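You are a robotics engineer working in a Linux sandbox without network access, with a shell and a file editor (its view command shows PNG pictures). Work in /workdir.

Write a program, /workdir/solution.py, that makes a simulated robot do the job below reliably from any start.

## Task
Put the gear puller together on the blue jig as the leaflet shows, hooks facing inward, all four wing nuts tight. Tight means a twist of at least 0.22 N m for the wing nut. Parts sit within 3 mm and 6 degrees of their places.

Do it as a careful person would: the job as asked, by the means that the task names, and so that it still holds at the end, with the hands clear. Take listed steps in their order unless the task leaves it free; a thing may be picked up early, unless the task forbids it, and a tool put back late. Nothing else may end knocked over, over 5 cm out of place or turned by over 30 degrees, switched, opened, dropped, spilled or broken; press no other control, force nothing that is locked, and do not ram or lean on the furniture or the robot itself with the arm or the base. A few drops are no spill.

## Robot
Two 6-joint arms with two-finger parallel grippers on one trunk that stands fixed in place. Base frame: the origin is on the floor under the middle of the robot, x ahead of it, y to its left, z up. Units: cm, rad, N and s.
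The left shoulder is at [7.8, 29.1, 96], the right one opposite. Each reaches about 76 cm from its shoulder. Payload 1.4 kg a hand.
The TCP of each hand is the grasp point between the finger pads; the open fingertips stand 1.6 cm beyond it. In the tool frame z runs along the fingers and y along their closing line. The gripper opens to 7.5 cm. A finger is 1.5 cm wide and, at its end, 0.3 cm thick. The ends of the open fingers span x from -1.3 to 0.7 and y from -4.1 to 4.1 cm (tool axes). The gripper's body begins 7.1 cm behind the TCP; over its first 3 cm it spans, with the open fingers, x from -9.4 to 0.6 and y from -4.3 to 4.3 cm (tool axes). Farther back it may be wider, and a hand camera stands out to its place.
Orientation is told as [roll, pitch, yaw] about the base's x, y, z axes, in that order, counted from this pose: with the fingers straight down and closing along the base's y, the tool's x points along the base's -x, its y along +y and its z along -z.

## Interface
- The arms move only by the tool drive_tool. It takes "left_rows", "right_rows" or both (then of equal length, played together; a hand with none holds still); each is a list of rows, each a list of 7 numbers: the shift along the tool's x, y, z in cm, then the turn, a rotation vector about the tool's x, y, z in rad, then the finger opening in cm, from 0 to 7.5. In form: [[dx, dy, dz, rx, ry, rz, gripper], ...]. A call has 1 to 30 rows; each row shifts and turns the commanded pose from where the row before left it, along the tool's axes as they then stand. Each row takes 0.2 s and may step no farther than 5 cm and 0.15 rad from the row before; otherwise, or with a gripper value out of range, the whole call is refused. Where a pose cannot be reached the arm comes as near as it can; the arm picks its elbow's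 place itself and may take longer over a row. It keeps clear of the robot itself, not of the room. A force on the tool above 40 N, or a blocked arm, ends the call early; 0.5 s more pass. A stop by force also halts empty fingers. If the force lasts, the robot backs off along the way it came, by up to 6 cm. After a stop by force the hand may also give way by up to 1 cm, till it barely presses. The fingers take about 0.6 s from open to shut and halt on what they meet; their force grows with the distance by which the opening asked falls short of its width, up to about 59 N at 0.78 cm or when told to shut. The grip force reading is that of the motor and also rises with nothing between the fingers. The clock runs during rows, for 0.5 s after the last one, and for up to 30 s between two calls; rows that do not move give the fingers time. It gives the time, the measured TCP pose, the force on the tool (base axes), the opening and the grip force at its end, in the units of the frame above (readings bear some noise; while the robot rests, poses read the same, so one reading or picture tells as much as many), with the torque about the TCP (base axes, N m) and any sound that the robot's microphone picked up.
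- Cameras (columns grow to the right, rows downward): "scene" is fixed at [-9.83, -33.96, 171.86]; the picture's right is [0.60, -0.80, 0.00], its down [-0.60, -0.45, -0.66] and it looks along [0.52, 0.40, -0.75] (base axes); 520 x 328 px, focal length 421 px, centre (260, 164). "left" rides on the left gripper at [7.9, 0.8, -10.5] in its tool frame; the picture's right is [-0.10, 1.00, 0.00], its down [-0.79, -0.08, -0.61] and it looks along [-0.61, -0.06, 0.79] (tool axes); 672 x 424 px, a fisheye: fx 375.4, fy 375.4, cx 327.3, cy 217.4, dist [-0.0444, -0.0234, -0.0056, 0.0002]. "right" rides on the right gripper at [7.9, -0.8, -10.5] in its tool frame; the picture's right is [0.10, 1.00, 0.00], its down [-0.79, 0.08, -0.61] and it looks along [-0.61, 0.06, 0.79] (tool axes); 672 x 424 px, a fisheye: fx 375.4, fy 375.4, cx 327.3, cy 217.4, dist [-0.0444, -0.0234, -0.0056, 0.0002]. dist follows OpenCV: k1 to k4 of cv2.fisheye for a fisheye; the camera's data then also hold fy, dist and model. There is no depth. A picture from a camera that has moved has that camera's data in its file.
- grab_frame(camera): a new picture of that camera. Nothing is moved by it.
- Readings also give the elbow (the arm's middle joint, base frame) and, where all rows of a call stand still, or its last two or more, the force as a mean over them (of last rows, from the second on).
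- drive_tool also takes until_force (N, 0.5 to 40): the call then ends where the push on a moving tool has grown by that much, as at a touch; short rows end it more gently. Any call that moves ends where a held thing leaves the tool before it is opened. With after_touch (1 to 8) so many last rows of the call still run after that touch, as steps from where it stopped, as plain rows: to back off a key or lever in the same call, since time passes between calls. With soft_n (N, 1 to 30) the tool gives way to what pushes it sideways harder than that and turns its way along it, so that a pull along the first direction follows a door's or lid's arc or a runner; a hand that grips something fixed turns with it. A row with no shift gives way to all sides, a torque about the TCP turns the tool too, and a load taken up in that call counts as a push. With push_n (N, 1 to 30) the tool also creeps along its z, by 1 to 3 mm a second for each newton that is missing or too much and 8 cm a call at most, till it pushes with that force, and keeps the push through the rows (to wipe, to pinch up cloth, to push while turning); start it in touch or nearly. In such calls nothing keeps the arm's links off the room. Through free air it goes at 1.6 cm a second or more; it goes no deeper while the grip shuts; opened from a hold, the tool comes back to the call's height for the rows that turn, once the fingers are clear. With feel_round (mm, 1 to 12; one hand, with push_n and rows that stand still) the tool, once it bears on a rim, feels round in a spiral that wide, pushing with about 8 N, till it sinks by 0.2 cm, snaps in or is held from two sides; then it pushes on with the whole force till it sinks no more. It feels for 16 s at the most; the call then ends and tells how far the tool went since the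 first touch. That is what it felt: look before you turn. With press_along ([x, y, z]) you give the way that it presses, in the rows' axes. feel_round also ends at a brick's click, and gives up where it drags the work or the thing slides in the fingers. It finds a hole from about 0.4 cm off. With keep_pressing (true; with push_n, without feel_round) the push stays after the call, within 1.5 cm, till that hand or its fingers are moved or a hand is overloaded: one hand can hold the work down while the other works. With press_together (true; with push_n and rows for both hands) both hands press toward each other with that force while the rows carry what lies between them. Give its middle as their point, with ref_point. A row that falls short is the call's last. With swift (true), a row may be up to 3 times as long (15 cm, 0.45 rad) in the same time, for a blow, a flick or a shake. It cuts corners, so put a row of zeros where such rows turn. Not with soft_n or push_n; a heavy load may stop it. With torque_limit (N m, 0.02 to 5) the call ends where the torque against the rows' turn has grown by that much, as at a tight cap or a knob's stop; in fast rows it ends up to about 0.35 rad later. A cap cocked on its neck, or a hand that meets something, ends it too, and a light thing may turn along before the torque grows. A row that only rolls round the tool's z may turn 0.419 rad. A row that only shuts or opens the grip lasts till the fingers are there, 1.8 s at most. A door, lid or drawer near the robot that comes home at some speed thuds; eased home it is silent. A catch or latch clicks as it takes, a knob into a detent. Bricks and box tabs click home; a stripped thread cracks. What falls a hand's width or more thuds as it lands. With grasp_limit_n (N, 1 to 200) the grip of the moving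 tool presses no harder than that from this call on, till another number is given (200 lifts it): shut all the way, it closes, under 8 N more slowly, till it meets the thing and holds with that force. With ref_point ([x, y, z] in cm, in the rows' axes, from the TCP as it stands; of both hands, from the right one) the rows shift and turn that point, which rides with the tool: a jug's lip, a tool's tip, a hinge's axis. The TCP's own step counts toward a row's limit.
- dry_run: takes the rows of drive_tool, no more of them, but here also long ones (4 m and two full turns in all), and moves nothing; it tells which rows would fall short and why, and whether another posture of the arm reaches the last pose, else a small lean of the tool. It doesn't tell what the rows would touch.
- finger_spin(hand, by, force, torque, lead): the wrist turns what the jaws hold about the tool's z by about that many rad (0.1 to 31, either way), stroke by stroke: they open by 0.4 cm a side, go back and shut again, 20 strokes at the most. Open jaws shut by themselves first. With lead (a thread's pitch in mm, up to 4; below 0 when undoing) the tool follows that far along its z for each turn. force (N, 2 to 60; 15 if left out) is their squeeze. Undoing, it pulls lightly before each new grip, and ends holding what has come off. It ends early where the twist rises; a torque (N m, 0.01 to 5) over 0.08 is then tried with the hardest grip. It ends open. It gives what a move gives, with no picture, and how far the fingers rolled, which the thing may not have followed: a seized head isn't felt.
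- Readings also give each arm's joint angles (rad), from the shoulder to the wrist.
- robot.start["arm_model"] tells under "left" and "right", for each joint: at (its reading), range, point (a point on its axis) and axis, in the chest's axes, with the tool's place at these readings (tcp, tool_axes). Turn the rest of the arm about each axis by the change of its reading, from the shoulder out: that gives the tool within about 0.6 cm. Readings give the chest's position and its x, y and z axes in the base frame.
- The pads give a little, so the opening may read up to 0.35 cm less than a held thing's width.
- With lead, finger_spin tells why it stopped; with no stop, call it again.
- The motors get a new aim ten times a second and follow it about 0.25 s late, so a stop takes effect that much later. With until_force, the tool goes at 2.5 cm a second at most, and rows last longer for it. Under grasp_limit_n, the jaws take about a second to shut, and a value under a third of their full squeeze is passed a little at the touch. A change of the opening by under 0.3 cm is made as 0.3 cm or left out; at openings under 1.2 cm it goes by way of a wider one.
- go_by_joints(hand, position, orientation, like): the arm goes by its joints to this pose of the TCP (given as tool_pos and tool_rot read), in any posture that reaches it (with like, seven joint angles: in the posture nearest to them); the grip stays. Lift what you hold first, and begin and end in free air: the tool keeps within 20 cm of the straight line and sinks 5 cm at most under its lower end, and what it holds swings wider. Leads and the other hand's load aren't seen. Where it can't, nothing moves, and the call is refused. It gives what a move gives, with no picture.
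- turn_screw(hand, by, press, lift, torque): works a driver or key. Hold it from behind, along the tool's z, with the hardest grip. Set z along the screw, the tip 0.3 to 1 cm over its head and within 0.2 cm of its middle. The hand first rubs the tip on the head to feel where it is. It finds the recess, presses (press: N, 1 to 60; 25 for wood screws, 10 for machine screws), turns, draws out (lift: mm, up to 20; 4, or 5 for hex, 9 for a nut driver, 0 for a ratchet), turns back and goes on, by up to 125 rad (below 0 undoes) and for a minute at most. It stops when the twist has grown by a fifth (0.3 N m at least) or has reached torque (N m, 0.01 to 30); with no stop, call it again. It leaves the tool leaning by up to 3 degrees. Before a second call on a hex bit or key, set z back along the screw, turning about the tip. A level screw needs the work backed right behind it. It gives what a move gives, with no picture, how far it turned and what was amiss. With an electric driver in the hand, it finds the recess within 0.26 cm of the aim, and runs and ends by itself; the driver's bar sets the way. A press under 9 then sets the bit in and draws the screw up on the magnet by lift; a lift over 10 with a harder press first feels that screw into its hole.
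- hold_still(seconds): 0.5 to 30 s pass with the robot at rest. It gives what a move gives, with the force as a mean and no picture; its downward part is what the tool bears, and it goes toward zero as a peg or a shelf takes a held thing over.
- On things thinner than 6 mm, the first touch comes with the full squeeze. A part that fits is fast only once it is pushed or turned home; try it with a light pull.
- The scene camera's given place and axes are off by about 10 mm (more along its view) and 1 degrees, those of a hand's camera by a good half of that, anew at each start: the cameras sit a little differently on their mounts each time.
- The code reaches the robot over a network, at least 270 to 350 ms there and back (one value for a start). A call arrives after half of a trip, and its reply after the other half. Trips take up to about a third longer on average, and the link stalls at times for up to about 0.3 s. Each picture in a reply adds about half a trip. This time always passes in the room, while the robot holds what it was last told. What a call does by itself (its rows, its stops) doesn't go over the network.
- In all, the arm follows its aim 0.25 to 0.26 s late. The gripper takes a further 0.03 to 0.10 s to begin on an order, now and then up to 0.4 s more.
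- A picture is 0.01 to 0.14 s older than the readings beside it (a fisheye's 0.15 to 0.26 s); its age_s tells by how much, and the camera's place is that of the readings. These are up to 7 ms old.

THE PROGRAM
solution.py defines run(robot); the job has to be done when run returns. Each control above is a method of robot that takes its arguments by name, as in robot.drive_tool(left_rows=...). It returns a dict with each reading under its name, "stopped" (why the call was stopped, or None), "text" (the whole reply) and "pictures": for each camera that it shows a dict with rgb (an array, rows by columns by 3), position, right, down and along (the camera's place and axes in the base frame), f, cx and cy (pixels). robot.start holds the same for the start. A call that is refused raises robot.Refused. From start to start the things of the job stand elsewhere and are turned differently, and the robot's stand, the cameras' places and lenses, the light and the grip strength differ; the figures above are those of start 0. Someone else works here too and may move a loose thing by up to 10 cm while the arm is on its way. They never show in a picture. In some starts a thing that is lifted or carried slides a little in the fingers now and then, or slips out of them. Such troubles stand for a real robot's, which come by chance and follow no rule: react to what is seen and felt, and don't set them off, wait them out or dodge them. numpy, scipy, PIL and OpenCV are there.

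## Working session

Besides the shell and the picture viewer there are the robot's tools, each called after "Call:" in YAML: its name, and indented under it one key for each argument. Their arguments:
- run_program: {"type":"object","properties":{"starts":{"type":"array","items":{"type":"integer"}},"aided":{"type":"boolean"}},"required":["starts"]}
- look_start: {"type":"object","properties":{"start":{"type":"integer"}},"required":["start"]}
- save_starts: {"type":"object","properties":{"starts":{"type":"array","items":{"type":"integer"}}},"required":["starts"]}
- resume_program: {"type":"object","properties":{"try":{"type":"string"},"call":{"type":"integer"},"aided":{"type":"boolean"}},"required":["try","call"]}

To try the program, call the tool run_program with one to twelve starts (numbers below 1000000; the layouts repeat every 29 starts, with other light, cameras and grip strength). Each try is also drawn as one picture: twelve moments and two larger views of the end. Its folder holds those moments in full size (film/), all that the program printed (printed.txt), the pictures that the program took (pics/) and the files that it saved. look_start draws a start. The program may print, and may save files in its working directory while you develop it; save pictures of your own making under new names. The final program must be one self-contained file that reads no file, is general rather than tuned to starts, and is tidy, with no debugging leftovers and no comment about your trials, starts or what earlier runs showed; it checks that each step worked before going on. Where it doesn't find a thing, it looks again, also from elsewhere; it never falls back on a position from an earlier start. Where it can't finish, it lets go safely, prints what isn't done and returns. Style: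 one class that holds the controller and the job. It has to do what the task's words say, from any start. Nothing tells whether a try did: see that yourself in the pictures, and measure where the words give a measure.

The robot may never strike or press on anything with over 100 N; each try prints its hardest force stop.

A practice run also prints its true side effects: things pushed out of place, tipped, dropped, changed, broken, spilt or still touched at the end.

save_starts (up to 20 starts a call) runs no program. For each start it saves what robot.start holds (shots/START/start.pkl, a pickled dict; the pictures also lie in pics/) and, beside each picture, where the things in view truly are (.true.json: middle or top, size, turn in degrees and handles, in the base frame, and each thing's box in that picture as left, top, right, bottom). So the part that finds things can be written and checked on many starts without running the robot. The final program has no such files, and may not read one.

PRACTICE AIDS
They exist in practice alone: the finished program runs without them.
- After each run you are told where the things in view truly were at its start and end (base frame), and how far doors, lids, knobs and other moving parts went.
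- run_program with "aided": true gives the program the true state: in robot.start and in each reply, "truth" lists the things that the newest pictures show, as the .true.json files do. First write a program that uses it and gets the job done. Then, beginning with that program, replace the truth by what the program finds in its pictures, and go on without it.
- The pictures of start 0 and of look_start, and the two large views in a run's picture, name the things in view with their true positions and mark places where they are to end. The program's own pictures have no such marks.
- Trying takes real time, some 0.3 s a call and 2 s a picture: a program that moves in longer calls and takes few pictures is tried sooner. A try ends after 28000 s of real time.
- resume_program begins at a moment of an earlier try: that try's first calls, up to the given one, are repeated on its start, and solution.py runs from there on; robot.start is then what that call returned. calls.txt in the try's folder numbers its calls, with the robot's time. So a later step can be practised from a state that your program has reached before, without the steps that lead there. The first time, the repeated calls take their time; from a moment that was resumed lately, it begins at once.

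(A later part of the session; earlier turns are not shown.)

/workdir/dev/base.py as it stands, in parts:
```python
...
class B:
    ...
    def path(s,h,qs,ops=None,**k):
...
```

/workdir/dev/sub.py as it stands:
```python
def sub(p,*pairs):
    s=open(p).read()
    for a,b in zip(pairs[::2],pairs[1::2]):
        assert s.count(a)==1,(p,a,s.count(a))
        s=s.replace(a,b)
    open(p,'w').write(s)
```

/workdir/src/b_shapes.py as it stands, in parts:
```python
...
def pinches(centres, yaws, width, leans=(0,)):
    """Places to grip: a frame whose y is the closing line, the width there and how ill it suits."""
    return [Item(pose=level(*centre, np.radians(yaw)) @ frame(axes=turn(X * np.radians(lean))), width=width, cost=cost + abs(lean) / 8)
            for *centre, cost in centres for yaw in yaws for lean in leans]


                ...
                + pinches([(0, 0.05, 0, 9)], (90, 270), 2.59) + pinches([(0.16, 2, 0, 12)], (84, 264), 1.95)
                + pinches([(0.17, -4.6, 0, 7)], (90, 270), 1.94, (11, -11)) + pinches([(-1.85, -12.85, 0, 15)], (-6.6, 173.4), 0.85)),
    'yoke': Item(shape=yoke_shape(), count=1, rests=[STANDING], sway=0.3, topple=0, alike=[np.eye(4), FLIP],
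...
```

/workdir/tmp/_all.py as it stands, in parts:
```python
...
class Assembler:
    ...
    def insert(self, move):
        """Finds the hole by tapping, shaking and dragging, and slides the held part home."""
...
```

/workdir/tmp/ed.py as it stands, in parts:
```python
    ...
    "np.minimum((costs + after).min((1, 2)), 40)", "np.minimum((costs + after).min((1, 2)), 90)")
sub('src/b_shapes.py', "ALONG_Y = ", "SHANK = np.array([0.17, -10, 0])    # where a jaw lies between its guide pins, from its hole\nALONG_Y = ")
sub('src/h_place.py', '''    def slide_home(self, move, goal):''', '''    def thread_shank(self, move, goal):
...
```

```bash
cd /workdir; python3 - <<'E'
import sys; sys.path.insert(0,'dev')
from sub import sub
sub('src/b_shapes.py', "pinches([(-1.85, -12.85, 0, 15)], (-6.6, 173.4), 0.85)", "pinches([(-2.28, -12.8, 0, 12)], (-6.6, 173.4), 0.85)")
E
cat src/a_geom.py src/z_run.py
```

```text
"""Assembles the gear puller on its jig.  Lengths are in cm, angles in rad."""
from contextlib import suppress
from functools import cache, reduce
from itertools import compress, islice, product, takewhile
from types import SimpleNamespace

import cv2
import numpy as np
from scipy import ndimage
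from scipy.spatial import cKDTree
from scipy.spatial.transform import Rotation

X, Y, Z = np.eye(3)


class Item(SimpleNamespace):
    """A plain record."""
    __eq__, __ne__, __hash__ = object.__eq__, object.__ne__, object.__hash__


# ---------------------------------------------------------------- frames

def turn(vector):
    """Rotation matrix of a rotation vector."""
    return cv2.Rodrigues(np.asarray(vector, float))[0]


def rotvec(matrix):
    return Rotation.from_matrix(matrix).as_rotvec()


def frame(place=(0, 0, 0), axes=np.eye(3)):
    pose = np.eye(4)
    pose[:3, :3], pose[:3, 3] = axes, place
    return pose


def level(x, y, z, yaw=0.0):
    return frame((x, y, z), turn(Z * yaw))


def inverse(pose):
    return frame(-pose[:3, :3].T @ pose[:3, 3], pose[:3, :3].T)


def carry(pose, points):
    """Points given in a frame, in the axes that the frame is given in; for many frames, the points of each."""
    if pose.ndim > 2:
        return points @ np.swapaxes(pose[..., :3, :3], -1, -2) + pose[..., None, :3, 3]
    return np.asarray(points, float) @ pose[:3, :3].T + pose[:3, 3]


def nudge(step):
    return frame(step[:3], turn(step[3:]))


def gap(start, end):
    """Shift and turn that lead from one pose to another, in the first one's axes."""
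    relative = inverse(start) @ end
    return np.r_[relative[:3, 3], rotvec(relative[:3, :3])]


def heading(pose):
    return np.arctan2(pose[1, 0], pose[0, 0])


def wrap(angle, period=2 * np.pi):
    return (angle + period / 2) % period - period / 2


def unit(vectors):
    return vectors / (np.linalg.norm(vectors, axis=-1, keepdims=True) + 1e-12)


# ---------------------------------------------------------------- solids

def ring(radius, x=0.0, y=0.0, corners=28, start=0.0):
    angles = start + np.arange(corners) * 2 * np.pi / corners
    return np.c_[x + radius * np.cos(angles), y + radius * np.sin(angles)]


def hexagon(across_flats, x=0.0, y=0.0):
    """A hexagon with two of its flats facing along x."""
    return ring(across_flats / np.sqrt(3), x, y, 6, np.pi / 6)


def rounded(length, width, radius=0.0, x=0.0, y=0.0):
    """A rectangle with round corners."""
    points = []
    for k, (sx, sy) in enumerate([(1, 1), (-1, 1), (-1, -1), (1, -1)]):
        for a in (k + np.linspace(0, 1, 7 if radius else 1)) * np.pi / 2:
            point = (x + sx * (length / 2 - radius) + radius * np.cos(a),
                     y + sy * (width / 2 - radius) + radius * np.sin(a))
            if not points or np.hypot(*np.subtract(point, points[-1])) > 1e-6:
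                points.append(point)
    return np.array(points[:-1] if np.allclose(points[0], points[-1]) else points)


def prism(outline, low, high, holes=(), pose=np.eye(4), step=0.2, foot=True, top=True, taper=1.0):
    """An extruded outline: points along its edges, each with the two faces that meet there."""
    edges = []
    corners = carry(pose, np.vstack([np.c_[outline, np.full(len(outline), low)], np.c_[outline * taper, np.full(len(outline), high)]]))
    for loop, outward, scale in [(outline, 1, taper)] + [(hole, -1, 1.0) for hole in holes]:
        under = np.c_[loop, np.full(len(loop), low)]
        over = np.c_[np.multiply(loop, scale), np.full(len(loop), high)]
        along, rising = np.roll(under, -1, 0) - under, over - under
        walls = unit(np.cross(along, rising)) * np.sign(np.cross(under, along)[:, 2].sum()) * outward
        for corner, side, up, wall, before in zip(under, along, rising, walls, np.roll(walls, 1, 0)):
            edges.append((corner + up, side * scale, wall, Z, top))
            edges.append((corner, side, wall, -Z, foot))
            edges.append((corner, up, wall, before, wall @ before < 0.75))
    rows = []
    for start, side, one, other, sharp in edges:
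        length = np.linalg.norm(side)
        count = max(1, round(length / step))
        for t in (np.arange(count) + 0.5) / count:
            rows.append(np.r_[carry(pose, start + t * side), pose[:3, :3] @ side / length,
                              pose[:3, :3] @ one, pose[:3, :3] @ other, sharp, length / count])
    outline = np.multiply(outline, min(taper, 1))
    corner, far = outline.min(0), outline.max(0)
    inside = np.zeros(np.ceil((far - corner)[::-1] * 25).astype(int) + 1, np.uint8)
    cv2.fillPoly(inside, [np.round((np.asarray(loop) - corner) * 25).astype(np.int32) for loop in [outline, *holes]], 1)
    inside = cv2.erode(inside, np.ones((3, 3), np.uint8), borderValue=0)
    cells = (np.argwhere(inside[::7, ::7])[:, ::-1] * 7 / 25 + corner)[:400 if inside.size < 60000 else 0]
    faces = carry(pose, np.c_[np.tile(cells, (2, 1)), np.repeat([low, high], len(cells))])
    return Item(edges=np.array(rows), faces=faces, corners=corners, into=inverse(pose), inside=inside.astype(bool),
                low=np.r_[corner, low + 0.03], high=np.r_[far, high - 0.03])


def placed(part, pose):
    """A prism that is moved to a pose."""
    ways = (part.edges[:, 3:12].reshape(-1, 3) @ pose[:3, :3].T).reshape(-1, 9)
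    return Item(**dict(vars(part), edges=np.c_[carry(pose, part.edges[:, :3]), ways, part.edges[:, 12:]], faces=carry(pose, part.faces),
                       corners=carry(pose, part.corners), into=part.into @ inverse(pose)))


def thin(points, spacing):
    return points[np.unique(np.floor(points / spacing + 0.37), axis=0, return_index=True)[1]]


def solid(*prisms):
    edges = np.vstack([part.edges for part in prisms])
    balls = [(*part.corners.mean(0), np.linalg.norm(part.corners - part.corners.mean(0), axis=1).max()) for part in prisms]
    return Item(prisms=prisms, balls=np.array(balls), points=edges[:, :3], along=edges[:, 3:6], one=edges[:, 6:9], other=edges[:, 9:12],
                sharp=edges[:, 12] > 0, length=edges[:, 13], radius=np.linalg.norm(edges[:, :3], axis=1).max(),
                cloud=thin(np.vstack([edges[:, :3], *[part.faces for part in prisms]]), 0.15))


def hidden(points, eye, things):
    """Which points lie behind or inside one of the things, given as (solid, pose)."""
    covered = np.zeros(len(points), bool)
    if not len(points):
        return covered
    middle = points.mean(0)
    sight, size = unit(eye - middle), np.linalg.norm(points - middle, axis=1).max()
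    for shape, pose in things:
        apart = np.linalg.norm(np.cross(carry(pose, shape.balls[:, :3]) - middle, sight), axis=1)
        back = inverse(pose)
        for part in compress(shape.prisms, apart < shape.balls[:, 3] + size):
            into = part.into @ back
            start = carry(into, points)
            way = carry(into, eye) - start
            way[np.abs(way) < 1e-9] = 1e-9
            a, b = (part.low - start) / way, (part.high - start) / way
            enter, leave = np.maximum(np.minimum(a, b).max(1), 0), np.minimum(np.maximum(a, b).min(1), 1)
            k = np.flatnonzero((enter < leave) & ~covered)
            if len(k):
                t = enter[k, None] + (leave - enter)[k, None] * np.linspace(0.02, 0.98, 8)
                cell = np.round((start[k, None, :2] + t[..., None] * way[k, None, :2] - part.low[:2]) * 25).astype(int)
                covered[k] = part.inside[cell[..., 1], cell[..., 0]].any(1)
    return covered


# ---------------------------------------------------------------- pictures

def project(lens, points):
    """Pixels of points given in the camera's axes."""
    x, y, z = np.moveaxis(points, -1, 0)
    r = np.hypot(x, y) + 1e-9
    angle = np.minimum(np.arctan2(r, z), 1.35)
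    scale = lens.f * angle * np.polyval([*lens.dist[::-1], 1], angle ** 2) / r
    return np.stack([lens.cx + scale * x, lens.cy + scale * y], -1)


def rays(lens, pixels):
    """Unit directions, in the camera's axes, of pixels."""
    flat = (np.asarray(pixels, float) - (lens.cx, lens.cy)) / lens.f
    r = np.linalg.norm(flat, axis=-1, keepdims=True) + 1e-9
    angles = np.linspace(0, 1.35, 400)
    angle = np.interp(r, angles * np.polyval(np.r_[lens.dist[::-1], 1], angles ** 2), angles)
    return np.concatenate([flat / r * np.sin(angle), np.cos(angle)], -1)


def pixels_of(view, points):
    return project(view.lens, carry(inverse(view.pose), points))


def ground(view, pixels, height):
    """Where the rays of pixels meet a level plane."""
    way = rays(view.lens, pixels) @ view.pose[:3, :3].T
    return view.pose[:3, 3] + way * ((height - view.pose[2, 3]) / np.minimum(way[..., 2:], -1e-3))


def sample(image, pixels, mode=cv2.INTER_LINEAR):
    """Values of an image at any array of pixels; zero outside it."""
    flat = pixels.reshape(-1, 2).astype(np.float32)
    padded = np.zeros((-(-max(len(flat), 1) // 1024) * 1024, 2), np.float32)
    padded[:len(flat)] = flat
    values = cv2.remap(image, padded.reshape(-1, 1024, 2), None, mode)
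    return values.reshape(-1, *image.shape[2:])[:len(flat)].reshape(pixels.shape[:-1] + image.shape[2:])


def colours(view):
    return cv2.GaussianBlur(view.rgb.astype(np.float32), (0, 0), 0.7) * view.white


def make_view(picture, pose):
    """A picture with its lens, its pose and the layers that edges are sought in."""
    lens = Item(f=picture['f'], cx=picture['cx'], cy=picture['cy'], dist=np.array(picture['dist']))
    view = Item(lens=lens, pose=pose, rgb=picture['rgb'], white=np.float32(1))
    red, green, blue = np.moveaxis(colours(view), -1, 0)
    grey = (red + green + blue) / 3
    layers = np.dstack([grey, cv2.GaussianBlur(red - blue, (0, 0), 0.6), cv2.GaussianBlur(green - (red + blue) / 2, (0, 0), 0.6)])
    view.layers, view.usable = np.int16(32 * layers), np.zeros(grey.shape, np.uint8)
    view.usable[4:-4, 4:-4] = 1
    rows, columns = np.indices(grey.shape)
    view.usable[np.hypot(columns - lens.cx, rows - lens.cy) > 0.93 * lens.f] = 0
    return view


def outline(view, shape, pose, others=()):
    """Which of a shape's edge points show in a view."""
    eye = view.pose[:3, 3]
    sight = carry(inverse(pose), eye) - shape.points
    one, other = np.sum(sight * shape.one, 1) > 0, np.sum(sight * shape.other, 1) > 0
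    k = np.flatnonzero((one != other) | (one & shape.sharp))
    k = k[sample(view.usable, pixels_of(view, carry(pose, shape.points[k])), cv2.INTER_NEAREST) > 0]
    return k[~hidden(carry(pose, shape.points[k]), eye, [(shape, pose), *others])]


def paint(mask, view, corners, value, border=0):
    """Paints the picture of a convex body, widened by a border of pixels."""
    corners = np.vstack([corners, (corners[:, None] + corners[::len(corners) // 9 + 1]).reshape(-1, 3) / 2])
    hull = cv2.convexHull(np.round(pixels_of(view, corners)).astype(np.int32))
    cv2.fillPoly(mask, [hull], value)
    cv2.polylines(mask, [hull], True, value, 2 * border + 1)


def across(view, points, along):
    """Pixels of edge points, the normals there, and how many pixels a cm of edge covers."""
    at = pixels_of(view, points)
    tangent = (pixels_of(view, points + 0.01 * along) - at) * 100
    scale = np.linalg.norm(tangent, axis=-1)
    return at, np.stack([tangent[..., 1], -tangent[..., 0]], -1) / (scale[..., None] + 1e-9), scale


def contrast(view, at, normals, offsets):
    """Edge strength, from 0 to 1, at offsets along the normals."""
    places = at[..., None, :] + normals[..., None, :] * offsets[:, None]
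    ahead, behind = (sample(view.layers, places + side * normals[..., None, :]) / np.float32(32) for side in (0.8, -0.8))
    change = np.linalg.norm(ahead - behind, axis=-1)
    return change / (change + 5 + 0.05 * (ahead[..., 0] + behind[..., 0])), change


def edge_offsets(view, points, along, reach):
    """Seeks the picture's edge across each edge point: pixels, normals, pixels per cm, offsets and strengths."""
    at, normals, scale = across(view, points, along)
    offsets = np.arange(-reach - 0.5, reach + 0.6, 0.5)
    strength, change = contrast(view, at, normals, offsets)
    peaks = (change[:, 1:-1] >= change[:, :-2]) & (change[:, 1:-1] > change[:, 2:])
    merit = peaks * strength[:, 1:-1] * np.exp(-0.5 * (offsets[1:-1] / reach) ** 2)
    k, best = np.arange(len(at)), merit.argmax(1) + 1
    before, top, after = change[k, best - 1], change[k, best], change[k, best + 1]
    found = offsets[best] + 0.25 * np.clip((before - after) / np.minimum(before - 2 * top + after, -1e-6), -1, 1)
    return at, normals, scale, found, (merit.max(1) > 0) * strength[k, best]


def settle(views, shape, pose, pivot, spread, others=(), reaches=(6, 4, 3, 2.5, 2.5)):
    """Moves a shape about a pivot frame till its edges lie on those of the pictures.

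    spread tells how far the start may be off along and about the pivot's axes.  Gives the pose,
    how uncertain it is, and the share of the edges that the pictures confirm.
    """
    spread, offset, moved = np.maximum(spread, 1e-6), inverse(pivot) @ pose, pivot
    steps = [np.eye(4)] + [nudge(step) for step in np.eye(6) * 1e-3]
    for number, reach in enumerate(reaches):
        if number % 2 == 0:
            visible = [(view, k) for view in views if len(k := outline(view, shape, moved @ offset, others)) >= 8]
        if not visible:
            return Item(pose=pose, match=0.0)
        columns = []
        for view, k in visible:
            points = np.array([carry(moved @ step @ offset, shape.points[k]) for step in steps])
            at, normals, scale, found, strength = edge_offsets(view, points[0], shape.along[k] @ (moved @ offset)[:3, :3].T, reach)
            slope = np.sum((pixels_of(view, points[1:]) - at) * normals, 2).T * 1e3 * spread
            columns.append((slope, found, strength, shape.length[k] * scale))
        slope, found, strength, span = map(np.concatenate, zip(*columns))
        prior, step = gap(pivot, moved) / spread, np.zeros(6)
        for width in (reach, 0.5 * reach, 0.3 * reach):
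            weight = strength ** 2 * np.minimum(span, 6) / 4 / (1 + ((found - slope @ step) / width) ** 2) ** 2 / len(visible) ** 0.5
            normal = (slope.T * weight) @ slope + np.eye(6)
            step = np.linalg.solve(normal, (slope.T * weight) @ found - prior)
        moved = moved @ nudge(step * spread)
    confirmed = np.clip(strength * 2.5 - 0.4, 0, 1) * np.exp(-0.5 * (found - slope @ step) ** 2)
    return Item(pose=moved @ offset, match=float(confirmed @ span / span.sum()), doubt=np.linalg.inv(normal) * np.outer(spread, spread))


def slide(view, shape, pose, reach, others=(), count=1):
    """The shifts of a shape across the line of sight, up to reach pixels, that suit the picture best."""
    k = outline(view, shape, pose, others)
    if len(k) < 8:
        return []
    k = k[np.unique(np.linspace(0, len(k) - 1, 220).astype(int))]
    points = carry(pose, shape.points[k])
    at, normals, scale = across(view, points, shape.along[k] @ pose[:3, :3].T)
    span = np.minimum(shape.length[k] * scale, 6)
    middle = points.mean(0)
    sight = middle - view.pose[:3, 3]
    sideways = unit(np.cross(sight, view.pose[:3, 1]))
    ways = np.array([sideways, unit(np.cross(sight, sideways))]) * np.linalg.norm(sight) / view.lens.f
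    flow = np.stack([pixels_of(view, points + way) - at for way in ways])
    steps = np.arange(-reach, reach + 0.1, 1.5)
    grid = np.stack(np.meshgrid(steps, steps, indexing='ij'), -1)
    strength = contrast(view, at + np.einsum('abk,knc->abnc', grid, flow), normals, np.zeros(1))[0][..., 0]
    score = strength @ span / span.sum()
    tops = np.argwhere(score == ndimage.maximum_filter(score, 5))
    tops = tops[np.argsort(-score[tuple(tops.T)])[:count]]
    return [frame(grid[a, b] @ ways) for a, b in tops]


def refit(views, shape, pose, pivot, spread, others, reach, turns):
    """The best fit of a lying shape that may be turned, and shifted by up to reach pixels of the first view."""
    fits = [Item(pose=pose, match=0.0)]
    for angle in turns:
        start = level(*pivot, angle) @ frame(-pivot) @ pose
        for shift in slide(views[0], shape, start, reach, others, 2):
            place = ground(views[0], pixels_of(views[0], pivot + shift[:3, 3]), pivot[2])
            fits.append(settle(views, shape, frame(place - pivot) @ start, frame(place), spread, others, (4, 3, 3, 2.5, 2.5)))
    return max(fits, key=lambda fit: fit.match)


# ---------------------------------------------------------------- the table from above

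CELL = 0.4
CELLS = np.stack(np.meshgrid(np.arange(10, 95, CELL), np.arange(-95, 105, CELL), indexing='ij'), -1)


def cell_of(points):
    """The index of the cells under points."""
    index = np.round((points[..., :2] - CELLS[0, 0]) / CELL).astype(int)
    return tuple(np.moveaxis(np.clip(index, 0, np.subtract(CELLS.shape[:2], 1)), -1, 0))


def disc(radius):
    return (np.hypot(*np.ogrid[-int(radius):int(radius) + 1, -int(radius):int(radius) + 1]) <= radius).astype(np.uint8)


def gather(views, verdicts, points, prior=1e-3):
    """The mean of the views' verdicts, which are pairs of pictures of a value and its weight, at points."""
    total, count = 0, prior
    for view, verdict in zip(views, verdicts):
        value, weight = np.moveaxis(sample(verdict, pixels_of(view, points)), -1, 0)
        weight = weight / (1 + (np.linalg.norm(points - view.pose[:3, 3], axis=-1) / 45) ** 6)
        total, count = total + weight * value, count + weight
    return (total / count).astype(np.float32)


def floor_plan(views, height, test):
    """The mean verdict of a colour test on each cell of a level plane."""
    verdicts = (np.dstack([test(colours(view)), view.usable]).astype(np.float32) for view in views)
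    return gather(views, verdicts, np.dstack([CELLS, np.broadcast_to(height, CELLS.shape[:2])]))


def inside(pose, size, places=CELLS):
    """Which places lie over or under a level rectangle."""
    return np.all(np.abs((places[..., :2] - pose[:2, 3]) @ pose[:2, :2]) < np.divide(size, 2), -1)


def best_patch(verdict, size, height):
    """The level pose of the rectangle whose verdict stands out most from that around it, and by how much."""
    options, cells = [], np.moveaxis(np.mgrid[-60:61, -60:61], 0, -1) * CELL
    for yaw in np.radians(range(-24, 25, 2)):
        core, wider = (inside(level(0, 0, 0, yaw), np.add(size, more), cells) for more in (0, 4))
        kernel = core / core.sum() - 0.5 * (wider & ~core) / (wider & ~core).sum()
        score = cv2.filter2D(verdict.astype(np.float32), -1, kernel, borderType=cv2.BORDER_CONSTANT)
        top = np.unravel_index(score.argmax(), score.shape)
        options.append((level(*CELLS[top], height, yaw), score[top] - 0.02 * abs(yaw)))
    return max(options, key=lambda option: option[1])


def best_line(verdict):
    """A level pose on the line, running about along y, over which a verdict adds up to most."""
    options = []
    for yaw in np.radians(np.arange(-12, 12.1, 0.5)):
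        sums = np.bincount(np.round(CELLS @ (np.cos(yaw), np.sin(yaw)) / CELL + 100).astype(int).ravel(), verdict.ravel())
        sums = ndimage.gaussian_filter1d(sums, 1)
        options.append((level(0, 0, 0, yaw) @ frame(X * (sums.argmax() - 100) * CELL), sums.max()))
    return max(options, key=lambda option: option[1])[0]


def tint(rgb):
    """About -0.4 on wood, 0 on steel, 0.7 on the jig's blue and below -1 on the yoke's red."""
    return np.log(rgb + 2) @ np.float32([-1.4, 1, 0.4])


def brightness(rgb):
    return np.log(rgb.mean(-1) + 2)


def paleness(rgb):
    """Higher on the boards' light, yellow wood than on the table."""
    return np.log(rgb + 2) @ np.float32([-0.35, 1.1, -0.6])


def yellowness(rgb):
    """Higher on brass than on wood."""
    return np.log(rgb + 2) @ np.float32([0, 1, -1])


def usual(measure, plain):
    """The median of a measure over the plain pixels round each pixel."""
    middle = np.median(measure[plain]) if plain.any() else measure.mean()
    return middle + cv2.medianBlur(np.uint8(np.clip(128.5 + 160 * (measure - middle) * plain, 0, 255)), 51) / 160 - 0.8


def jig_colour(rgb):
    return np.interp(tint(rgb), (-0.2, -0.1, 0.3, 0.4), (-0.6, 0, 0, 1)) - 0.4 * (rgb.min(-1) > 170)


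def run(robot):
    Assembler(robot).work()
```

```bash
cd /workdir; cat src/c_arm.py src/e_cal.py src/i_nut.py
```

```text
# ---------------------------------------------------------------- the arms

JOINTS = [0, 1, 3, 4, 5, 6]
HOME = np.array([0, 0, 1, 1, 1, 0]) * np.pi / 2
PARKED = np.array([-0.8, 0.0, 1.7, 1.25, 1.57, 0])
TAUT = 0.46                                             # the elbow's reading under which a stretched arm no longer follows
FRICTION = np.array([8, 30, 20, 21, 22, 17]) * 1e-3     # by how much a link trails its aim
PLAY = np.array([2.7, 1.6, 0.6, 1.4, 2.7, 1.2]) * 1e-3  # by how much a link trails its motor
SCATTER = np.array([2.5, 5, 7, 4, 3.5, 3]) * 1e-3       # how uncertain a joint's small step is
PLINTH = np.array([(0, 0, 82.9), (17.4, 44, 3.6)])      # the middle and the half sizes of the room kept round the robot's plate
HULL = np.vstack([finger_corners(4, 1).reshape(-1, 3), finger_corners(4, -1).reshape(-1, 3),
                  list(product((0, -4.4, -8.6), (-5.6, 5.6), (-4.8, -8))), list(product((7.6, 9), (-1.2, 1.2), (-11.2, -12.6)))])
STIFFNESS = np.array([80, 80, 80, 10, 10, 10.0])        # N m per rad
DOUBT = np.r_[[0.04] * 6, [0.5] * 3, [0.01] * 3, [0.2] * 3, [0.01] * 3]   # joint zeros, camera mount, arm's foot


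def picture_pose(picture):
    u, _, v = np.linalg.svd(np.array([picture['right'], picture['down'], picture['along']]).T)
    return frame(picture['position'], u @ v)


def tool_frame(place, angles):
    return frame(place, Rotation.from_euler('xyz', angles).as_matrix() @ DOWN)


def adjoint(pose):
    """Carries a small shift and turn from a frame's own axes into those that it is given in."""
    axes = pose[:3, :3]
    return np.block([[axes, np.cross(pose[:3, 3], axes.T).T], [np.zeros((3, 3)), axes]])


def make_arm(name, start):
    """An arm's links as they stand with the upper arm up and the fingers down."""
    model = start['arm_model'][name]
    chest = np.round(start['chest position'], 1)
    pose, points, axes = np.eye(4), [], []
    for joint, home in zip(JOINTS, HOME):
        point, axis = np.array(model['point'][joint]) + chest, unit(np.array(model['axis'][joint]))
        points.append(carry(pose, point))
        axes.append(pose[:3, :3] @ axis)
        pose = pose @ frame(point) @ frame(axes=turn(axis * (home - model['at'][joint]))) @ frame(-point)
    points, tcp = np.array(points), carry(pose, np.array(model['tcp']) + chest)
    wrist = np.array([points[3, 0], points[0, 1], points[4, 2]])
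    steps = np.diff([points[0], points[1], points[2], points[3], wrist, tcp], axis=0) * (1, 0, 1)
    tool = tool_frame(start[name + '_tool_pos'], start[name + '_tool_rot'])
    return Item(name=name, foot=points[0], steps=steps, signs=np.round(np.sum(axes * np.array([Z, Y, Y, Y, X, Z]), 1)),
                limits=np.array(model['range'])[JOINTS], mount=inverse(tool) @ picture_pose(start['pictures'][name]),
                error=np.zeros(18), aim=None, grip=7.5, sag=np.array([0, -4, -5, 0, 0, 0]) * 1e-3, friction=FRICTION.copy(), held=None,
                white=None)


def forward(arm, joints, true=True):
    """The tool's pose at joint readings, truly or as the robot reckons it; with the joints' places and axes."""
    pose = frame(arm.foot) @ nudge(arm.error[12:] * true)
    angles = (joints + arm.error[:6] * true - HOME) * arm.signs
    points, axes = [], []
    for axis, angle, sign, step in zip((Z, Y, Y, Y, X, Z), angles, arm.signs, [*arm.steps[:4], np.zeros(3), arm.steps[4]]):
        points.append(pose[:3, 3])
        axes.append(pose[:3, :3] @ axis * sign)
        spin = turn(axis * angle)
        pose = pose @ frame(spin @ step, spin)
    return pose @ frame(axes=DOWN), np.array(points), np.array(axes)


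def tool_at(arm, joints):
    return forward(arm, joints)[0]


def jacobian(arm, joints, point=None):
    """How a point on the tool moves and the tool turns with each joint, in the base's axes."""
    pose, points, axes = forward(arm, joints)
    return np.vstack([np.cross(axes, (pose[:3, 3] if point is None else point) - points).T, axes.T])


def reckoned(arm, joints):
    """The tool's poses, as the robot reckons them, at many joint readings."""
    angles = (joints - HOME) * arm.signs
    pitches = np.cumsum(angles[:, :4] * (0, 1, 1, 1), 1)
    reach = np.exp(1j * pitches) @ (arm.steps[:4, 2] + 1j * arm.steps[:4, 0])
    axes = (Rotation.from_euler('ZYX', np.c_[angles[:, 0], pitches[:, 3], angles[:, 4]]) * Rotation.from_rotvec(angles[:, 5:] * Z)).as_matrix()
    poses = np.tile(np.eye(4), (len(joints), 1, 1))
    poses[:, :3, :3] = axes @ DOWN
    poses[:, :3, 3] = arm.foot + np.c_[reach.imag * np.cos(angles[:, 0]), reach.imag * np.sin(angles[:, 0]), reach.real] + axes @ arm.steps[4]
    return poses


def body_gap(arm, joints):
    """How far the hand stays outside the room that the robot keeps round its own plate and the arm's foot."""
    points = carry(reckoned(arm, joints), HULL)
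    plate = np.max(np.abs(points - PLINTH[0]) - PLINTH[1], -1)
    foot = np.maximum(np.linalg.norm((points - arm.foot)[..., :2], axis=-1) - 7, points[..., 2] - 101)
    return np.minimum(plate, foot).min(-1)


def postures(arm, poses, margin):
    """The joint readings that put the tool truly at each of many poses; not a number where one is out of reach."""
    local = inverse(frame(arm.foot) @ nudge(arm.error[12:])) @ poses
    axes = local[..., :3, :3] * np.diag(DOWN)
    wrist = local[..., :3, 3] - axes @ arm.steps[4]
    yaw = np.arctan2(wrist[..., 1], wrist[..., 0])
    flat = (axes[..., 0, :] + 1j * axes[..., 1, :]) * np.exp(-1j * yaw)[..., None]
    pitch = np.arctan2(flat[..., 2].real, axes[..., 2, 2])
    lean, roll = -np.arcsin(np.clip(flat[..., 2].imag, -1, 1)), np.arctan2(flat[..., 0].imag, flat[..., 1].imag)
    base, upper, lower, hand = arm.steps[:4, 2] + 1j * arm.steps[:4, 0]
    reach = wrist[..., 2] + 1j * np.hypot(wrist[..., 0], wrist[..., 1]) - hand * np.exp(1j * pitch) - base
    bend = np.arccos(np.clip((abs(reach) ** 2 - abs(upper) ** 2 - abs(lower) ** 2) / (2 * abs(upper * lower)), -1, 1))
    shoulder = np.angle(reach) - np.angle(abs(upper) + abs(lower) * np.exp(1j * bend)) - np.angle(upper)
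    elbow = bend - np.angle(lower) + np.angle(upper)
    joints = np.stack([yaw, shoulder, elbow, pitch - shoulder - elbow, lean, roll], -1) * arm.signs + HOME - arm.error[:6]
    within = np.all((joints > arm.limits[:, 0] + margin) & (joints < arm.limits[:, 1] - margin), -1) & (joints[..., 2] > TAUT + margin)
    return np.where(within[..., None], joints, np.nan)


def solve(arm, pose, margin=0.07):
    joints = postures(arm, pose, margin)
    return None if np.isnan(joints[0]) or pose[0, 3] < 38 and body_gap(arm, joints[None])[0] < 12 * margin - 0.7 else joints


def forward_of(tool):
    """The level direction in which the hand's camera looks."""
    return unit(np.cross(tool[:3, 1], Z))


def hand_pose(place, yaw, tilt=0.0, lean=0.0):
    """A tool pose: tilt swings the fingers forward about their closing line, lean swings them to the left."""
    return frame(place, turn(Z * yaw) @ turn(X * lean) @ turn(-Y * tilt) @ DOWN)

    # ------------------------------------------------------------ calibrating

    def calibrate(self, move_jig):
        """Fits the joints' zeros, the cameras' mounts and the arms' feet to all sightings of the jig."""
        scale = np.r_[DOUBT, DOUBT, np.array([5, 5, 0.5]) * (1 if move_jig else 1e-6)]
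        for _ in range(3):
            normal, pull = np.eye(39), -np.r_[self.arms[0].error, self.arms[1].error, 0, 0, 0] / scale
            for sighting in self.sightings:
                arm = sighting.arm
                first = 18 * (arm is self.arms[1])
                mount = arm.mount @ nudge(arm.error[6:12])
                tool, slope = tool_at(arm, sighting.joints), np.zeros((6, 39))
                miss = gap(tool, self.jig.pose @ sighting.camera @ inverse(mount))
                slope[:, first:first + 6] = np.kron(np.eye(2), tool[:3, :3].T) @ jacobian(arm, sighting.joints)
                slope[:, first + 6:first + 12] = adjoint(mount)
                slope[:, first + 12:first + 18] = adjoint(inverse(tool) @ frame(arm.foot))
                slope[:, 36:] = -adjoint(inverse(tool) @ self.jig.pose)[:, [0, 1, 5]]
                slope *= scale
                weight = np.linalg.inv(sighting.doubt)
                weight /= 1 + miss @ weight @ miss / 40
                normal += slope.T @ weight @ slope
                pull += slope.T @ weight @ miss
            step = np.linalg.solve(normal, pull) * scale
            self.arms[0].error += step[:18]
            self.arms[1].error += step[18:36]
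            self.jig.pose = self.jig.pose @ level(step[36], step[37], 0, step[38])

    def jig_fit(self, view, doubt):
        """Where the jig appears in a view, when its pose is uncertain by about doubt cm; None if it isn't seen."""
        shape, others = self.landmark, self.others(view, self.jig)
        starts = [self.jig.pose] if len(outline(view, shape, self.jig.pose, others)) >= 150 else []
        if doubt > 1:
            starts.append(best_patch(floor_plan([view], PLATE, jig_colour), JIG_SIZE, PLATE)[0])
        rough, fits = doubt > 0.35, []
        for start in starts:
            for shift in slide(view, shape, start, min(24 * doubt, 40), others, 3) if rough else [np.eye(4)]:
                fits.append(settle([view], shape, shift @ start, shift @ view.tool, np.repeat([1, 0.05], 3) * min(doubt, 1),
                                   others, (10, 8, 6, 4, 3, 2.5, 2.5) if rough else (6, 4, 3, 2.5, 2.5)))
        best = max(fits, key=lambda fit: fit.match, default=None)
        return best if best and best.match > 0.5 else None

    def register(self, view):
        """Moves a view till it agrees with the jig.  Gives what leads from true poses to those that the arm takes them for."""
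        fit = self.jig_fit(view, 0.2) or self.jig_fit(view, 0.5)
        slip = fit.pose @ inverse(self.jig.pose) if fit else np.eye(4)
        self.note('jig', fit and fit.match, carry(slip, carry(view.tool, Z)) - carry(view.tool, Z))
        view.pose, view.tool = inverse(slip) @ view.pose, inverse(slip) @ view.tool
        return slip

    def sight_jig(self, view, doubt, move_jig=False):
        """Uses a view of the jig to calibrate."""
        fit = self.jig_fit(view, doubt)
        if fit:
            self.sightings.append(Item(arm=view.arm, joints=view.joints, camera=inverse(fit.pose) @ view.pose,
                                       doubt=fit.doubt + np.diag(np.repeat([0.06, 0.002], 3) ** 2)))
            self.calibrate(move_jig)
        return fit

    def sharpen(self, views):
        """Calibrates with whatever these views show of the jig, and brings their poses up to date."""
        for view in views:
            view.pose, view.tool = self.camera(view.arm, view.joints), tool_at(view.arm, view.joints)
            if not any(sighting.joints is view.joints for sighting in self.sightings):
                self.sight_jig(view, 0.3, True)
        for view in views:
            view.pose, view.tool = self.camera(view.arm, view.joints), tool_at(view.arm, view.joints)

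    def others(self, view, thing):
        """The shapes and poses of what may hide a thing in a view."""
        return [(other.shape, view.tool @ other.grip if other is view.arm.held else other.pose)
                for other in self.fixtures + self.parts if other is not thing and other.pose is not None]

    def viewpoints(self, arm, target, distances, yaws, tilts):
        """Joints from which the camera looks at a point, in clear air."""
        cloud, radial = self.surroundings(), np.arctan2(*(target - arm.foot)[1::-1])
        for distance, yaw, tilt in product(distances, yaws, tilts):
            pose = hand_pose((0, 0, 0), radial + yaw, tilt)
            pose[:3, 3] = target - pose[:3, :3] @ (LENS + distance * np.array([-0.33, 0, 0.944]))
            joints = solve(arm, pose, 0.12)
            if joints is not None and joints[2] > TAUT + 0.18 and pose[2, 3] > 84 and self.clearance(pose, cloud, 0, 7.5) > 2.2:
                yield joints

    def find_jig(self):
        """Looks over the table from above with every camera till the blue plate shows."""
        self.park(self.arms[1])
        views = []
        for yaws in ((0.75, 0.25), (1.0, 0.5, 0, -0.4)):
            for arm, yaw in product(self.arms, yaws):
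                self.travel(arm, np.array([yaw, -0.13, 1.7, 1.27, 1.57, 0]), 7.5)
                views.append(self.look(arm))
            self.jig.pose, share = best_patch(floor_plan(views, PLATE, jig_colour), JIG_SIZE, PLATE)
            if share > 0.5:
                return views
        raise Failed('the jig was not found')

    def learn_arm(self, arm, count=8):
        """Looks at the jig from stances as unlike each other as can be."""
        options = [joints for spot in ((0, 0, 0), (-6, 5, 0), (5, 3, 0), (-5, -6, 0), (4, -6, 0))
                   for joints in self.viewpoints(arm, carry(self.jig.pose, spot), (22, 30), np.linspace(-1.5, 1.5, 7), (-0.3, 0, 0.3, 0.6))]
        for joints in list(options[::3]):
            options += [joints + (0, 0, 0, 0, lean, 0) - (lean * 0.45 * arm.signs[0] * arm.signs[4], 0.04, 0, 0, 0, 0) for lean in (-0.3, 0.3)]
        cloud = self.surroundings()
        options = np.array([joints for joints in options if self.clearance(tool_at(arm, joints), cloud, 0, 7.5) > 2.2])
        chosen = [options[np.abs(options - options.mean(0)).sum(1).argmin()]]
        while len(chosen) < count:
            apart = np.linalg.norm((options[:, None] - chosen) * (1.5, 1, 1, 1, 2, 0.7), axis=2).min(1)
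            chosen.append(options[apart.argmax()])
        seen = 0
        while chosen:
            here = self.joints(arm) if seen else chosen[0]
            self.travel(arm, chosen.pop(np.abs(np.array(chosen) - here).max(1).argmin()), 7.5)
            seen += bool(self.sight_jig(self.look(arm), (3, 2, 1.5, 1)[min(seen, 3)], True))
        if seen < count / 2:
            raise Failed('the jig is not where it seemed to be')

    # ------------------------------------------------------------ screwing

    def twist(self, arm, angle, push=2.0, step=0.14, **options):
        """Turns the held nut clockwise about the upright through its middle, bearing down on it."""
        tool, stance = self.tool(arm), self.stance(arm)
        middle, count = (tool @ arm.held.grip)[:3, 3], int(abs(angle) / step) + 1
        stops = [solve(arm, level(*middle - Z * PITCH * part / (2 * np.pi), -part) @ frame(-middle) @ tool, 0.01)
                 for part in angle * np.arange(1, count + 1) / count]
        stops = list(takewhile(lambda stop: stop is not None and stop[2] > min(TAUT + 0.22, stance[2] - 0.03), stops))
        if not stops:
            return True
        ways = np.clip(np.diff(stops, axis=0, prepend=[stance]) / 0.003, -1, 1)
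        ways[:, 1] = np.maximum(ways[:, 1], 0) + 0.3 * np.minimum(ways[:, 1], 0)
        aims = [self.bearing(arm, stop, middle, push) + self.friction(arm, stop) * way for stop, way in zip(stops, ways)]
        return self.drive(arm, aims + aims[-1:], **options)

    def wobble(self, arm):
        """How far the held nut follows a light push to either side."""
        rest, places = self.slack(arm, self.stance(arm)), []
        for side in (1, -1):
            self.drive(arm, [rest + np.eye(6)[4] * side * (arm.friction + 0.03)] * 2)
            places.append((self.tool(arm) @ arm.held.grip)[:3, 3])
        self.note('wobble', np.linalg.norm(places[1] - places[0]))
        return np.linalg.norm(places[1] - places[0])

    def start_nut(self, move):
        """Sets the held nut on its bolt and turns it till the thread has taken."""
        arm, nut, drop = move.arm, move.part, move.seat.drop
        for farther in FARTHER:
            goal = self.line_up(move)
            aim = frame(Z * drop + forward_of(self.tool(arm)) * farther) @ goal
            for _ in range(4):
                self.tap(arm, aim)
                self.note('tap', self.miss(arm, goal))
                if np.linalg.norm(self.miss(arm, aim)[:2]) < 0.1:
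                    break
            self.book(nut, move.seat)
            self.twist(arm, np.pi, 4)
            self.note('twisted', self.miss(arm, goal))
            miss = self.miss(arm, goal)
            if np.linalg.norm(miss[:2]) < 0.55 and miss[2] > 0.25 and self.wobble(arm) < 0.5:
                return self.release(arm, move.width + 1.3, OVER_WINGS)
            self.twist(arm, -np.pi - 0.5, 0)
            nut.seat = move.seat.part = None
            self.lift(arm, max(drop + 1 - miss[2], 1))
            self.hover(arm, [frame(Z * (drop + rise)) @ move.pose @ inverse(nut.grip) for rise in (2, 1.2)])
        raise Failed('a nut would not take to its thread')

    def nut_fit(self, views, nut, seat):
        """Fits a nut on its bolt to views: it can only be turned and stand higher or lower."""
        home, others, fits = self.jig.pose @ seat.pose, self.others(views[0], nut), []
        yaw, rise = heading(nut.pose) - heading(home), np.clip(nut.pose[2, 3] - home[2, 3], 0, seat.drop)
        for starts in ([(yaw, rise), (yaw + 0.2, rise), (yaw - 0.2, rise)], product(np.arange(12) * NOTCH, (0.1, 0.45, 0.8))):
            for start in (home @ level(0, 0, rise, yaw) for yaw, rise in starts):
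                fits.append(settle(views, nut.shape, start, start, np.array([0.04, 0.04, 0.2, 0.01, 0.01, 0.15]), others))
            fit = max(fits, key=lambda fit: fit.match)
            if fit.match > 0.55:
                break
        self.note('nut', fit.match, gap(home, fit.pose), 'off', gap(nut.pose, fit.pose))
        nut.pose = fit.pose
        return fit

    def find_nut(self, nut):
        """Looks at the nut under the hand.  Gives how high it stands over its seat."""
        view = self.look(self.active)
        slip, fit = self.register(view), self.nut_fit([view], nut, nut.seat)
        if fit.match < 0.35:
            raise Failed('a nut is not on its bolt')
        nut.pose = slip @ fit.pose
        return fit.pose[2, 3] - (self.jig.pose @ nut.seat.pose)[2, 3]

    def swing(self, arm, nut, goal, opening):
        """Takes the open fingers over a nut's wings and down to a grip on it."""
        middle, tool, above = nut.pose[:3, 3], self.tool(arm), frame(Z * OVER_WINGS) @ goal
        if self.active is not arm or np.linalg.norm(tool[:3, 3] - above[:3, 3]) > 3:
            self.hover(arm, [frame(Z) @ above, above], opening)
        else:
            rolled = (self.stance(arm)[5] - postures(arm, goal, -1)[5]) * -arm.signs[5]
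            angle = rolled + wrap(np.arctan2(*goal[1::-1, 1]) - np.arctan2(*tool[1::-1, 1]) - rolled)
            count = int(abs(angle) / 0.27) + 1
            self.line(arm, *[level(*middle, -angle * k / count) @ frame(-middle) @ above for k in range(count)[::-1]], grips=opening)
        self.reach(arm, above, 0.3, 0.8, 0.07, 2)
        for _ in range(2):
            self.line(arm, goal)
            miss = self.reach(arm, goal, 0.2, 0.17, 0.04)
            self.note('swung', miss, gap(goal, self.tool(arm)))
            if miss < 3:
                return
            self.lift(arm, 1)
            self.reach(arm, frame(Z * (self.tool(arm)[2, 3] - goal[2, 3] - 0.4)) @ goal, 0.15, 0.3, 0.05, 2)
        raise Failed('the fingers did not get round a nut')

    def torque(self, arm):
        """The reading of the clockwise twist, which holds some of the wrist's friction."""
        return self.now[arm.name + '_moment'][2]

    def pull_up(self, arm, idle):
        """Turns a nut that has begun to bind on in small steps.  Gives the greatest twist that it took, over that of running free."""
        twist = self.torque(arm) - idle
        with suppress(Failed):
            for _ in range(6):
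                if twist < TIGHT + 0.08:
                    self.twist(arm, 0.09, step=0.03)
                    self.note('proof', self.now[arm.name + '_moment'], idle)
                    twist = max(twist, self.torque(arm) - idle)
        return twist

    def tighten(self, nut):
        """Runs a nut down its bolt, stroke by stroke, and pulls it tight."""
        grips, idle = grips_of('nut'), 0.1
        poses, costs, free = self.turning(nut, nut.seat, 0.05)
        worth = free - 0.8 * (costs + grips.costs)
        side = np.argmax(np.maximum(worth.max(2), -20).mean(0) + [arm is self.active for arm in self.arms])
        arm, free, worth, onward = self.arms[side], free[:, side], worth[:, side], worth[:, side].max(1)
        for stroke in range(60):
            if stroke % 3 == 0:
                self.anchor(self.active, self.active.aim)
            rise = self.find_nut(nut)
            notch = np.argmin([abs(wrap(heading(pose) - heading(nut.pose))) for pose in poses])
            goals = level(*nut.pose[:3, 3], heading(nut.pose)) @ grips.tools
            options = [(worth[notch, k] - free[notch, k] + steps + max(onward[(notch + steps) % len(poses)], -20), k, steps)
                       for k in np.flatnonzero(np.isfinite(worth[notch])) for steps in range(1, free[notch, k] + 1)
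                       if all(solve(arm, frame(Z * lift) @ goals[k], 0.04) is not None for lift in (0, OVER_WINGS))]
            if not options:
                raise Failed('no grip on a nut was found')
            _, k, steps = max(options)
            self.note('stroke', stroke, arm.name, steps, grips.widths[k], grips.costs[k], np.degrees(np.arcsin(-goals[k][2, 0])))
            self.swing(arm, nut, goals[k], self.gape(nut, goals[k], grips.widths[k]))
            self.shut(arm, nut, grips.widths[k], 35 if grips.widths[k] < 3 else 200)
            freely = self.twist(arm, steps * NOTCH, step=0.14 if rise > 0.2 else 0.09, torque_limit=0.3)
            self.note('twisted', freely, self.now[arm.name + '_moment'], self.miss(arm, nut.pose))
            if rise > 0.2:
                idle = np.clip((idle + self.torque(arm)) / 2, 0.1, 0.25)
            tight = not (freely and self.torque(arm) < idle + 0.12) and self.pull_up(arm, idle) > TIGHT
            self.release(arm, grips.widths[k] + 1.3, OVER_WINGS)
            if tight and self.find_nut(nut) < 0.2:
                nut.seat.tight = True
                return self.lift(arm, 2)
        raise Failed('a nut did not get tight')
```

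```bash
cd /workdir; grep -v -E 'review| jig |slot' runs/040_start158/log.txt | awk '($1>=500 && $1<=770) || ($1>=1122 && $1<=1200) || ($1>=1385 && $1<=1440)' | grep -v -E "identify.*\[\]" | cut -c1-190 | grep -v -E 'stroke|swung|twisted|proof| nut 0' | head -150
```

```text
500 sunk [ -0.1   1.9   0.0 |  0.6   1.3   0.3]
503 seat link 0.85 [ -0.7  -0.3  -0.1 |  0.1  -0.8  -0.0] else (0.85, array([-0.14, -0.01,  0.13,  0.02,  0.  , -0.  ]))
503 verdict 0.85 [ -0.7  -0.3  -0.1 |  0.1  -0.8  -0.0]
503 === move link link right True 1.29 [48.6, -34.0, 75.7] 10.29 2.40 997.10
508 refit link 0.88 [ -0.4  -1.1   1.0 |  0.0  -0.1  -0.2]
511 reach [ -0.2  -0.8  -0.1 |  0.1   0.1  -0.3]
512 shut 2.40 2.30 55.10
514 held link 0.89 [ -0.4   0.4   0.1 |  0.1   0.1  -0.5] 2.30
516 !! trouble a link slipped
524 identify [ 45.6 -15.4] ['link* t12 m0.60 r1.57', 'link* t14 m0.89 r2.85']
524 !! trouble no way was found to bring a link to its place
530 identify [ 46.  -15.4] ['link* t4 m0.62 r1.78', 'link* t12 m0.76 r2.43']
530 !! trouble no way was found to bring a link to its place
536 identify [ 46.  -15.4] ['link* t13 m0.84 r2.80', 'link* t13 m0.84 r2.80']
536 !! trouble no way was found to bring a link to its place
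586 identify [ 48.  -15.4] ['link t0 m0.58 r1.81', 'link t0 m0.60 r1.85']
586 identify [ 50.4 -16.6] ['nut t122 m0.70 r1.26', 'nut t122 m0.70 r1.26']
586 identify [ 62.8 -37.4] ['nut t0 m0.63 r0.71', 'nut t0 m0.75 r0.93']
586 identify [22.  -9.8] ['nut t0 m0.72 r0.93', 'nut t0 m0.72 r0.94']
586 identify [ 23.2 -19.4] ['nut* t27 m0.45 r0.37', 'nut* t28 m0.47 r0.39']
594 identify [ 23.2 -19.8] ['nut* t45 m0.39 r0.33', 'nut* t46 m0.48 r0.48']
594 !! trouble no way was found to bring a link to its place
600 identify [ 46.4 -15.4] ['link* t12 m0.80 r2.60', 'link* t13 m0.80 r2.62']
600 !! trouble no way was found to bring a link to its place
606 identify [ 46.4 -15.4] ['link* t13 m0.82 r2.70', 'link* t13 m0.82 r2.70']
606 !! trouble no way was found to bring a link to its place
656 identify [ 48.  -15.4] ['link t0 m0.59 r1.77', 'link t0 m0.60 r1.85']
656 identify [ 50.4 -16.6] ['nut t122 m0.71 r1.28', 'nut t122 m0.70 r1.27']
656 identify [ 62.8 -37.4] ['nut t0 m0.78 r1.02', 'nut t0 m0.77 r1.00']
656 identify [ 22.  -10.2] ['nut t0 m0.70 r0.90', 'nut t0 m0.70 r0.90']
656 identify [ 23.2 -19.4] ['nut* t27 m0.48 r0.41', 'nut* t28 m0.49 r0.42']
664 identify [ 23.2 -19.4] ['nut* t47 m0.44 r0.40', 'nut* t46 m0.52 r0.54']
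664 identify [ 22.4 -23. ] ['nut t0 m0.24 r0.17', 'nut t0 m0.26 r0.20']
664 !! trouble no way was found to bring a link to its place
670 identify [ 46.4 -15.4] ['link* t12 m0.81 r2.64', 'link* t13 m0.81 r2.66']
670 !! trouble no way was found to bring a link to its place
676 identify [ 46.4 -15.4] ['link* t13 m0.78 r2.53', 'link* t13 m0.79 r2.54']
676 !! trouble no way was found to bring a link to its place
726 identify [ 48.  -15.4] ['link t0 m0.61 r1.86', 'link t0 m0.61 r1.87']
726 identify [ 50.4 -16.6] ['nut t122 m0.66 r1.16', 'nut t122 m0.66 r1.16']
726 identify [ 63.2 -37.4] ['nut t0 m0.67 r0.79', 'nut t0 m0.78 r0.98']
726 identify [ 22.  -10.2] ['nut t0 m0.71 r0.90', 'nut t0 m0.71 r0.91']
726 identify [ 23.2 -19.4] ['nut* t53 m0.55 r0.48', 'nut* t53 m0.54 r0.47']
734 identify [ 23.2 -19.8] ['nut* t45 m0.51 r0.54', 'nut* t45 m0.51 r0.54']
734 === move link link right True 4.47 [47.0, -15.2, 75.0] 30.40 2.40 1480.40
737 refit link 0.57 [ -3.1   0.1  -2.0 |  0.0  -0.2   0.2]
740 reach [ -2.3  -0.2  -1.2 |  0.0  -0.4  -0.1]
741 shut 2.40 0.00 42.70
742 !! trouble a link was missed
745 refit link 0.86 [  3.6  -9.8  -2.9 | -0.1  -0.0  -4.6]
745 === move link link right True 6.62 [47.4, -16.0, 74.5] 10.62 2.40 1511.40
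748 refit link 0.93 [  3.0  -0.6  -3.3 | -0.0   0.5  -0.1]
750 reach [  0.2   0.5   0.6 |  0.0   0.1   0.1]
751 shut 2.40 2.28 55.00
753 held link 0.87 [  0.0   0.3  -0.0 |  0.2   0.0  -0.0] 2.28
757 held link 0.89 [  0.1   0.0  -0.1 |  0.2  -0.1  -0.0] 2.28
758 aimed [  0.9  -0.1  20.8 | -0.0   0.5  -0.0]
759 tap [ -0.9  -0.9   9.0 | -0.8   1.2   0.1]
760 sunk [ -0.8  -0.8   0.7 | -0.8   1.3  -0.4]
763 seat link 0.86 [ -0.3   0.4   0.1 |  0.1  -0.4  -0.4] else (0.75, array([-0.  ,  0.03,  0.17, -0.  ,  0.04, -0.  ]))
763 verdict 0.86 [ -0.3   0.4   0.1 |  0.1  -0.4  -0.4]
763 === move washer washer right True 2.75 [32.6, -22.7, 75.6] 19.92 2.20 1540.80
766 refit washer 0.75 [  0.2  -0.9  -0.0 |  0.1  -0.0   0.3]
770 reach [  0.0  -0.6   0.8 | -0.4  -1.1   0.9]
1129 === move nut nut right False 16.18 [49.6, -16.0, 75.3] 5.00 4.28 2398.70
1134 !! trouble no way was found to bring a nut to its place
1140 identify [ 23.2 -18.6] ['nut* t44 m0.47 r0.49', 'nut* t45 m0.47 r0.49']
1146 identify [ 23.2 -18.6] ['nut* t50 m0.44 r0.42', 'nut* t46 m0.48 r0.51']
1146 !! trouble no way was found to bring a nut to its place
1152 identify [ 50.8 -17.4] ['nut t122 m0.70 r1.28', 'nut t122 m0.70 r1.29']
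1152 === move nut nut right False 18.21 [50.4, -17.0, 75.3] -5.00 4.28 2480.50
1161 reach [  0.4  -0.9  -6.2 |  0.2   0.6  -0.5]
1161 !! trouble the fingers did not get round a nut
1164 !! trouble no way was found to bring a nut to its place
1389 !! trouble no way was found to bring a nut to its place
1397 identify [ 23.2 -18.6] ['nut* t51 m0.42 r0.39', 'nut* t49 m0.43 r0.41']
1403 identify [ 23.2 -18.6] ['nut* t51 m0.44 r0.42', 'nut* t47 m0.46 r0.46']
1403 !! trouble no way was found to bring a nut to its place
1403 === fish nut right 12.66 0.95
1411 reach [ -0.3  -0.1   1.0 | -0.0  -0.4   0.4]
1412 shut 0.95 0.88 54.80
1430 identify [ 25.2 -13.4] ['nut t0 m0.78 r1.07', 'nut t0 m0.78 r1.08']
1430 === move nut nut left True 0.95 [25.0, -13.8, 74.0] 5.00 1.88 3186.90
```

```bash
cd /workdir; python3 dev/pic.py 040_start158:520,522,524,737,1142,1406 420 1; cat dev/plansim.py | head -30
```

```text
exec(open('/workdir/dev/data.py').read())
import os
FULL=os.environ.get('FULL')
def sim(s):
    j=job(s); t=time.time(); out=[]
    pass
    for seat in j.seats:
        for n in range(7):
            try: m=j.next_move(seat)
            except Failed as e:
                out.append(f'FAIL[{seat.kind}{seat.pose[0,3]:.0f}]')
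                for p in j.parts:
                    if j.suits(p,seat):
                        g=grips_of(p.kind); T=p.pose@g.tools; st=np.array([j.strain(a,T) for a in j.arms]); hc=j.hold_costs(p,[p.pose],2,1.2)
                        out.append(f"<{p.pose[:3,3].round(1)} up{p.pose[2,2]:.2f} yaw{np.degrees(heading(p.pose)):.0f} reach{np.isfinite(st).sum(1)} ok{np.isfinite(hc).sum((0,2))} seat{np.isfinite(j.seat_goals(p,seat)[1]).sum((0,2))}>")
                p=next((p for p in j.parts if j.suits(p,seat)),None)
                if p: p.seat=seat; p.pose=j.jig.pose@seat.pose
                seat.part=p or 1; break
            T=m.pose@m.tool; p=m.part
            tag=f"{p.kind[0]}{'' if m.seat else '~'}{m.arm.name[0].upper()}{np.degrees(np.arcsin(-T[2,0])):.0f}"+(f"/{np.degrees(np.arcsin(T[2,1])):.0f}" if abs(T[2,1])>.1 else '')+('W' if m.width==.95 else 'H' if m.width==.7 else 'T' if m.width>4 else '')+('^' if p.pose[2,2]<.5 and p.kind!='jaw' else '')+(f"({m.cost:.0f})" if m.cost>5 else '')
            out.append(tag); p.pose=m.pose
            if KINDS[p.kind].topple and p.pose[2,2]>.5: p.pose=level(*p.pose[:2,3],j.heights[cell_of(p.pose[:3,3])],heading(p.pose)) if not m.seat else p.pose
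            if m.seat: p.seat=seat; seat.part=p; break
        else: out.append('LOOP')
    print(s,j.jig.pose[:2,3].round(0),f'{time.time()-t:.0f}s',' '.join(o for o in out if FULL or '(' in o or '<' in o or 'FAIL' in o or '~' in o),flush=True)
if __name__=='__main__':
    t=time.time(); print({k:len(grips_of(k).costs) for k in KINDS},time.time()-t)
    for s in sys.argv[1:]: sim(int(s))
```

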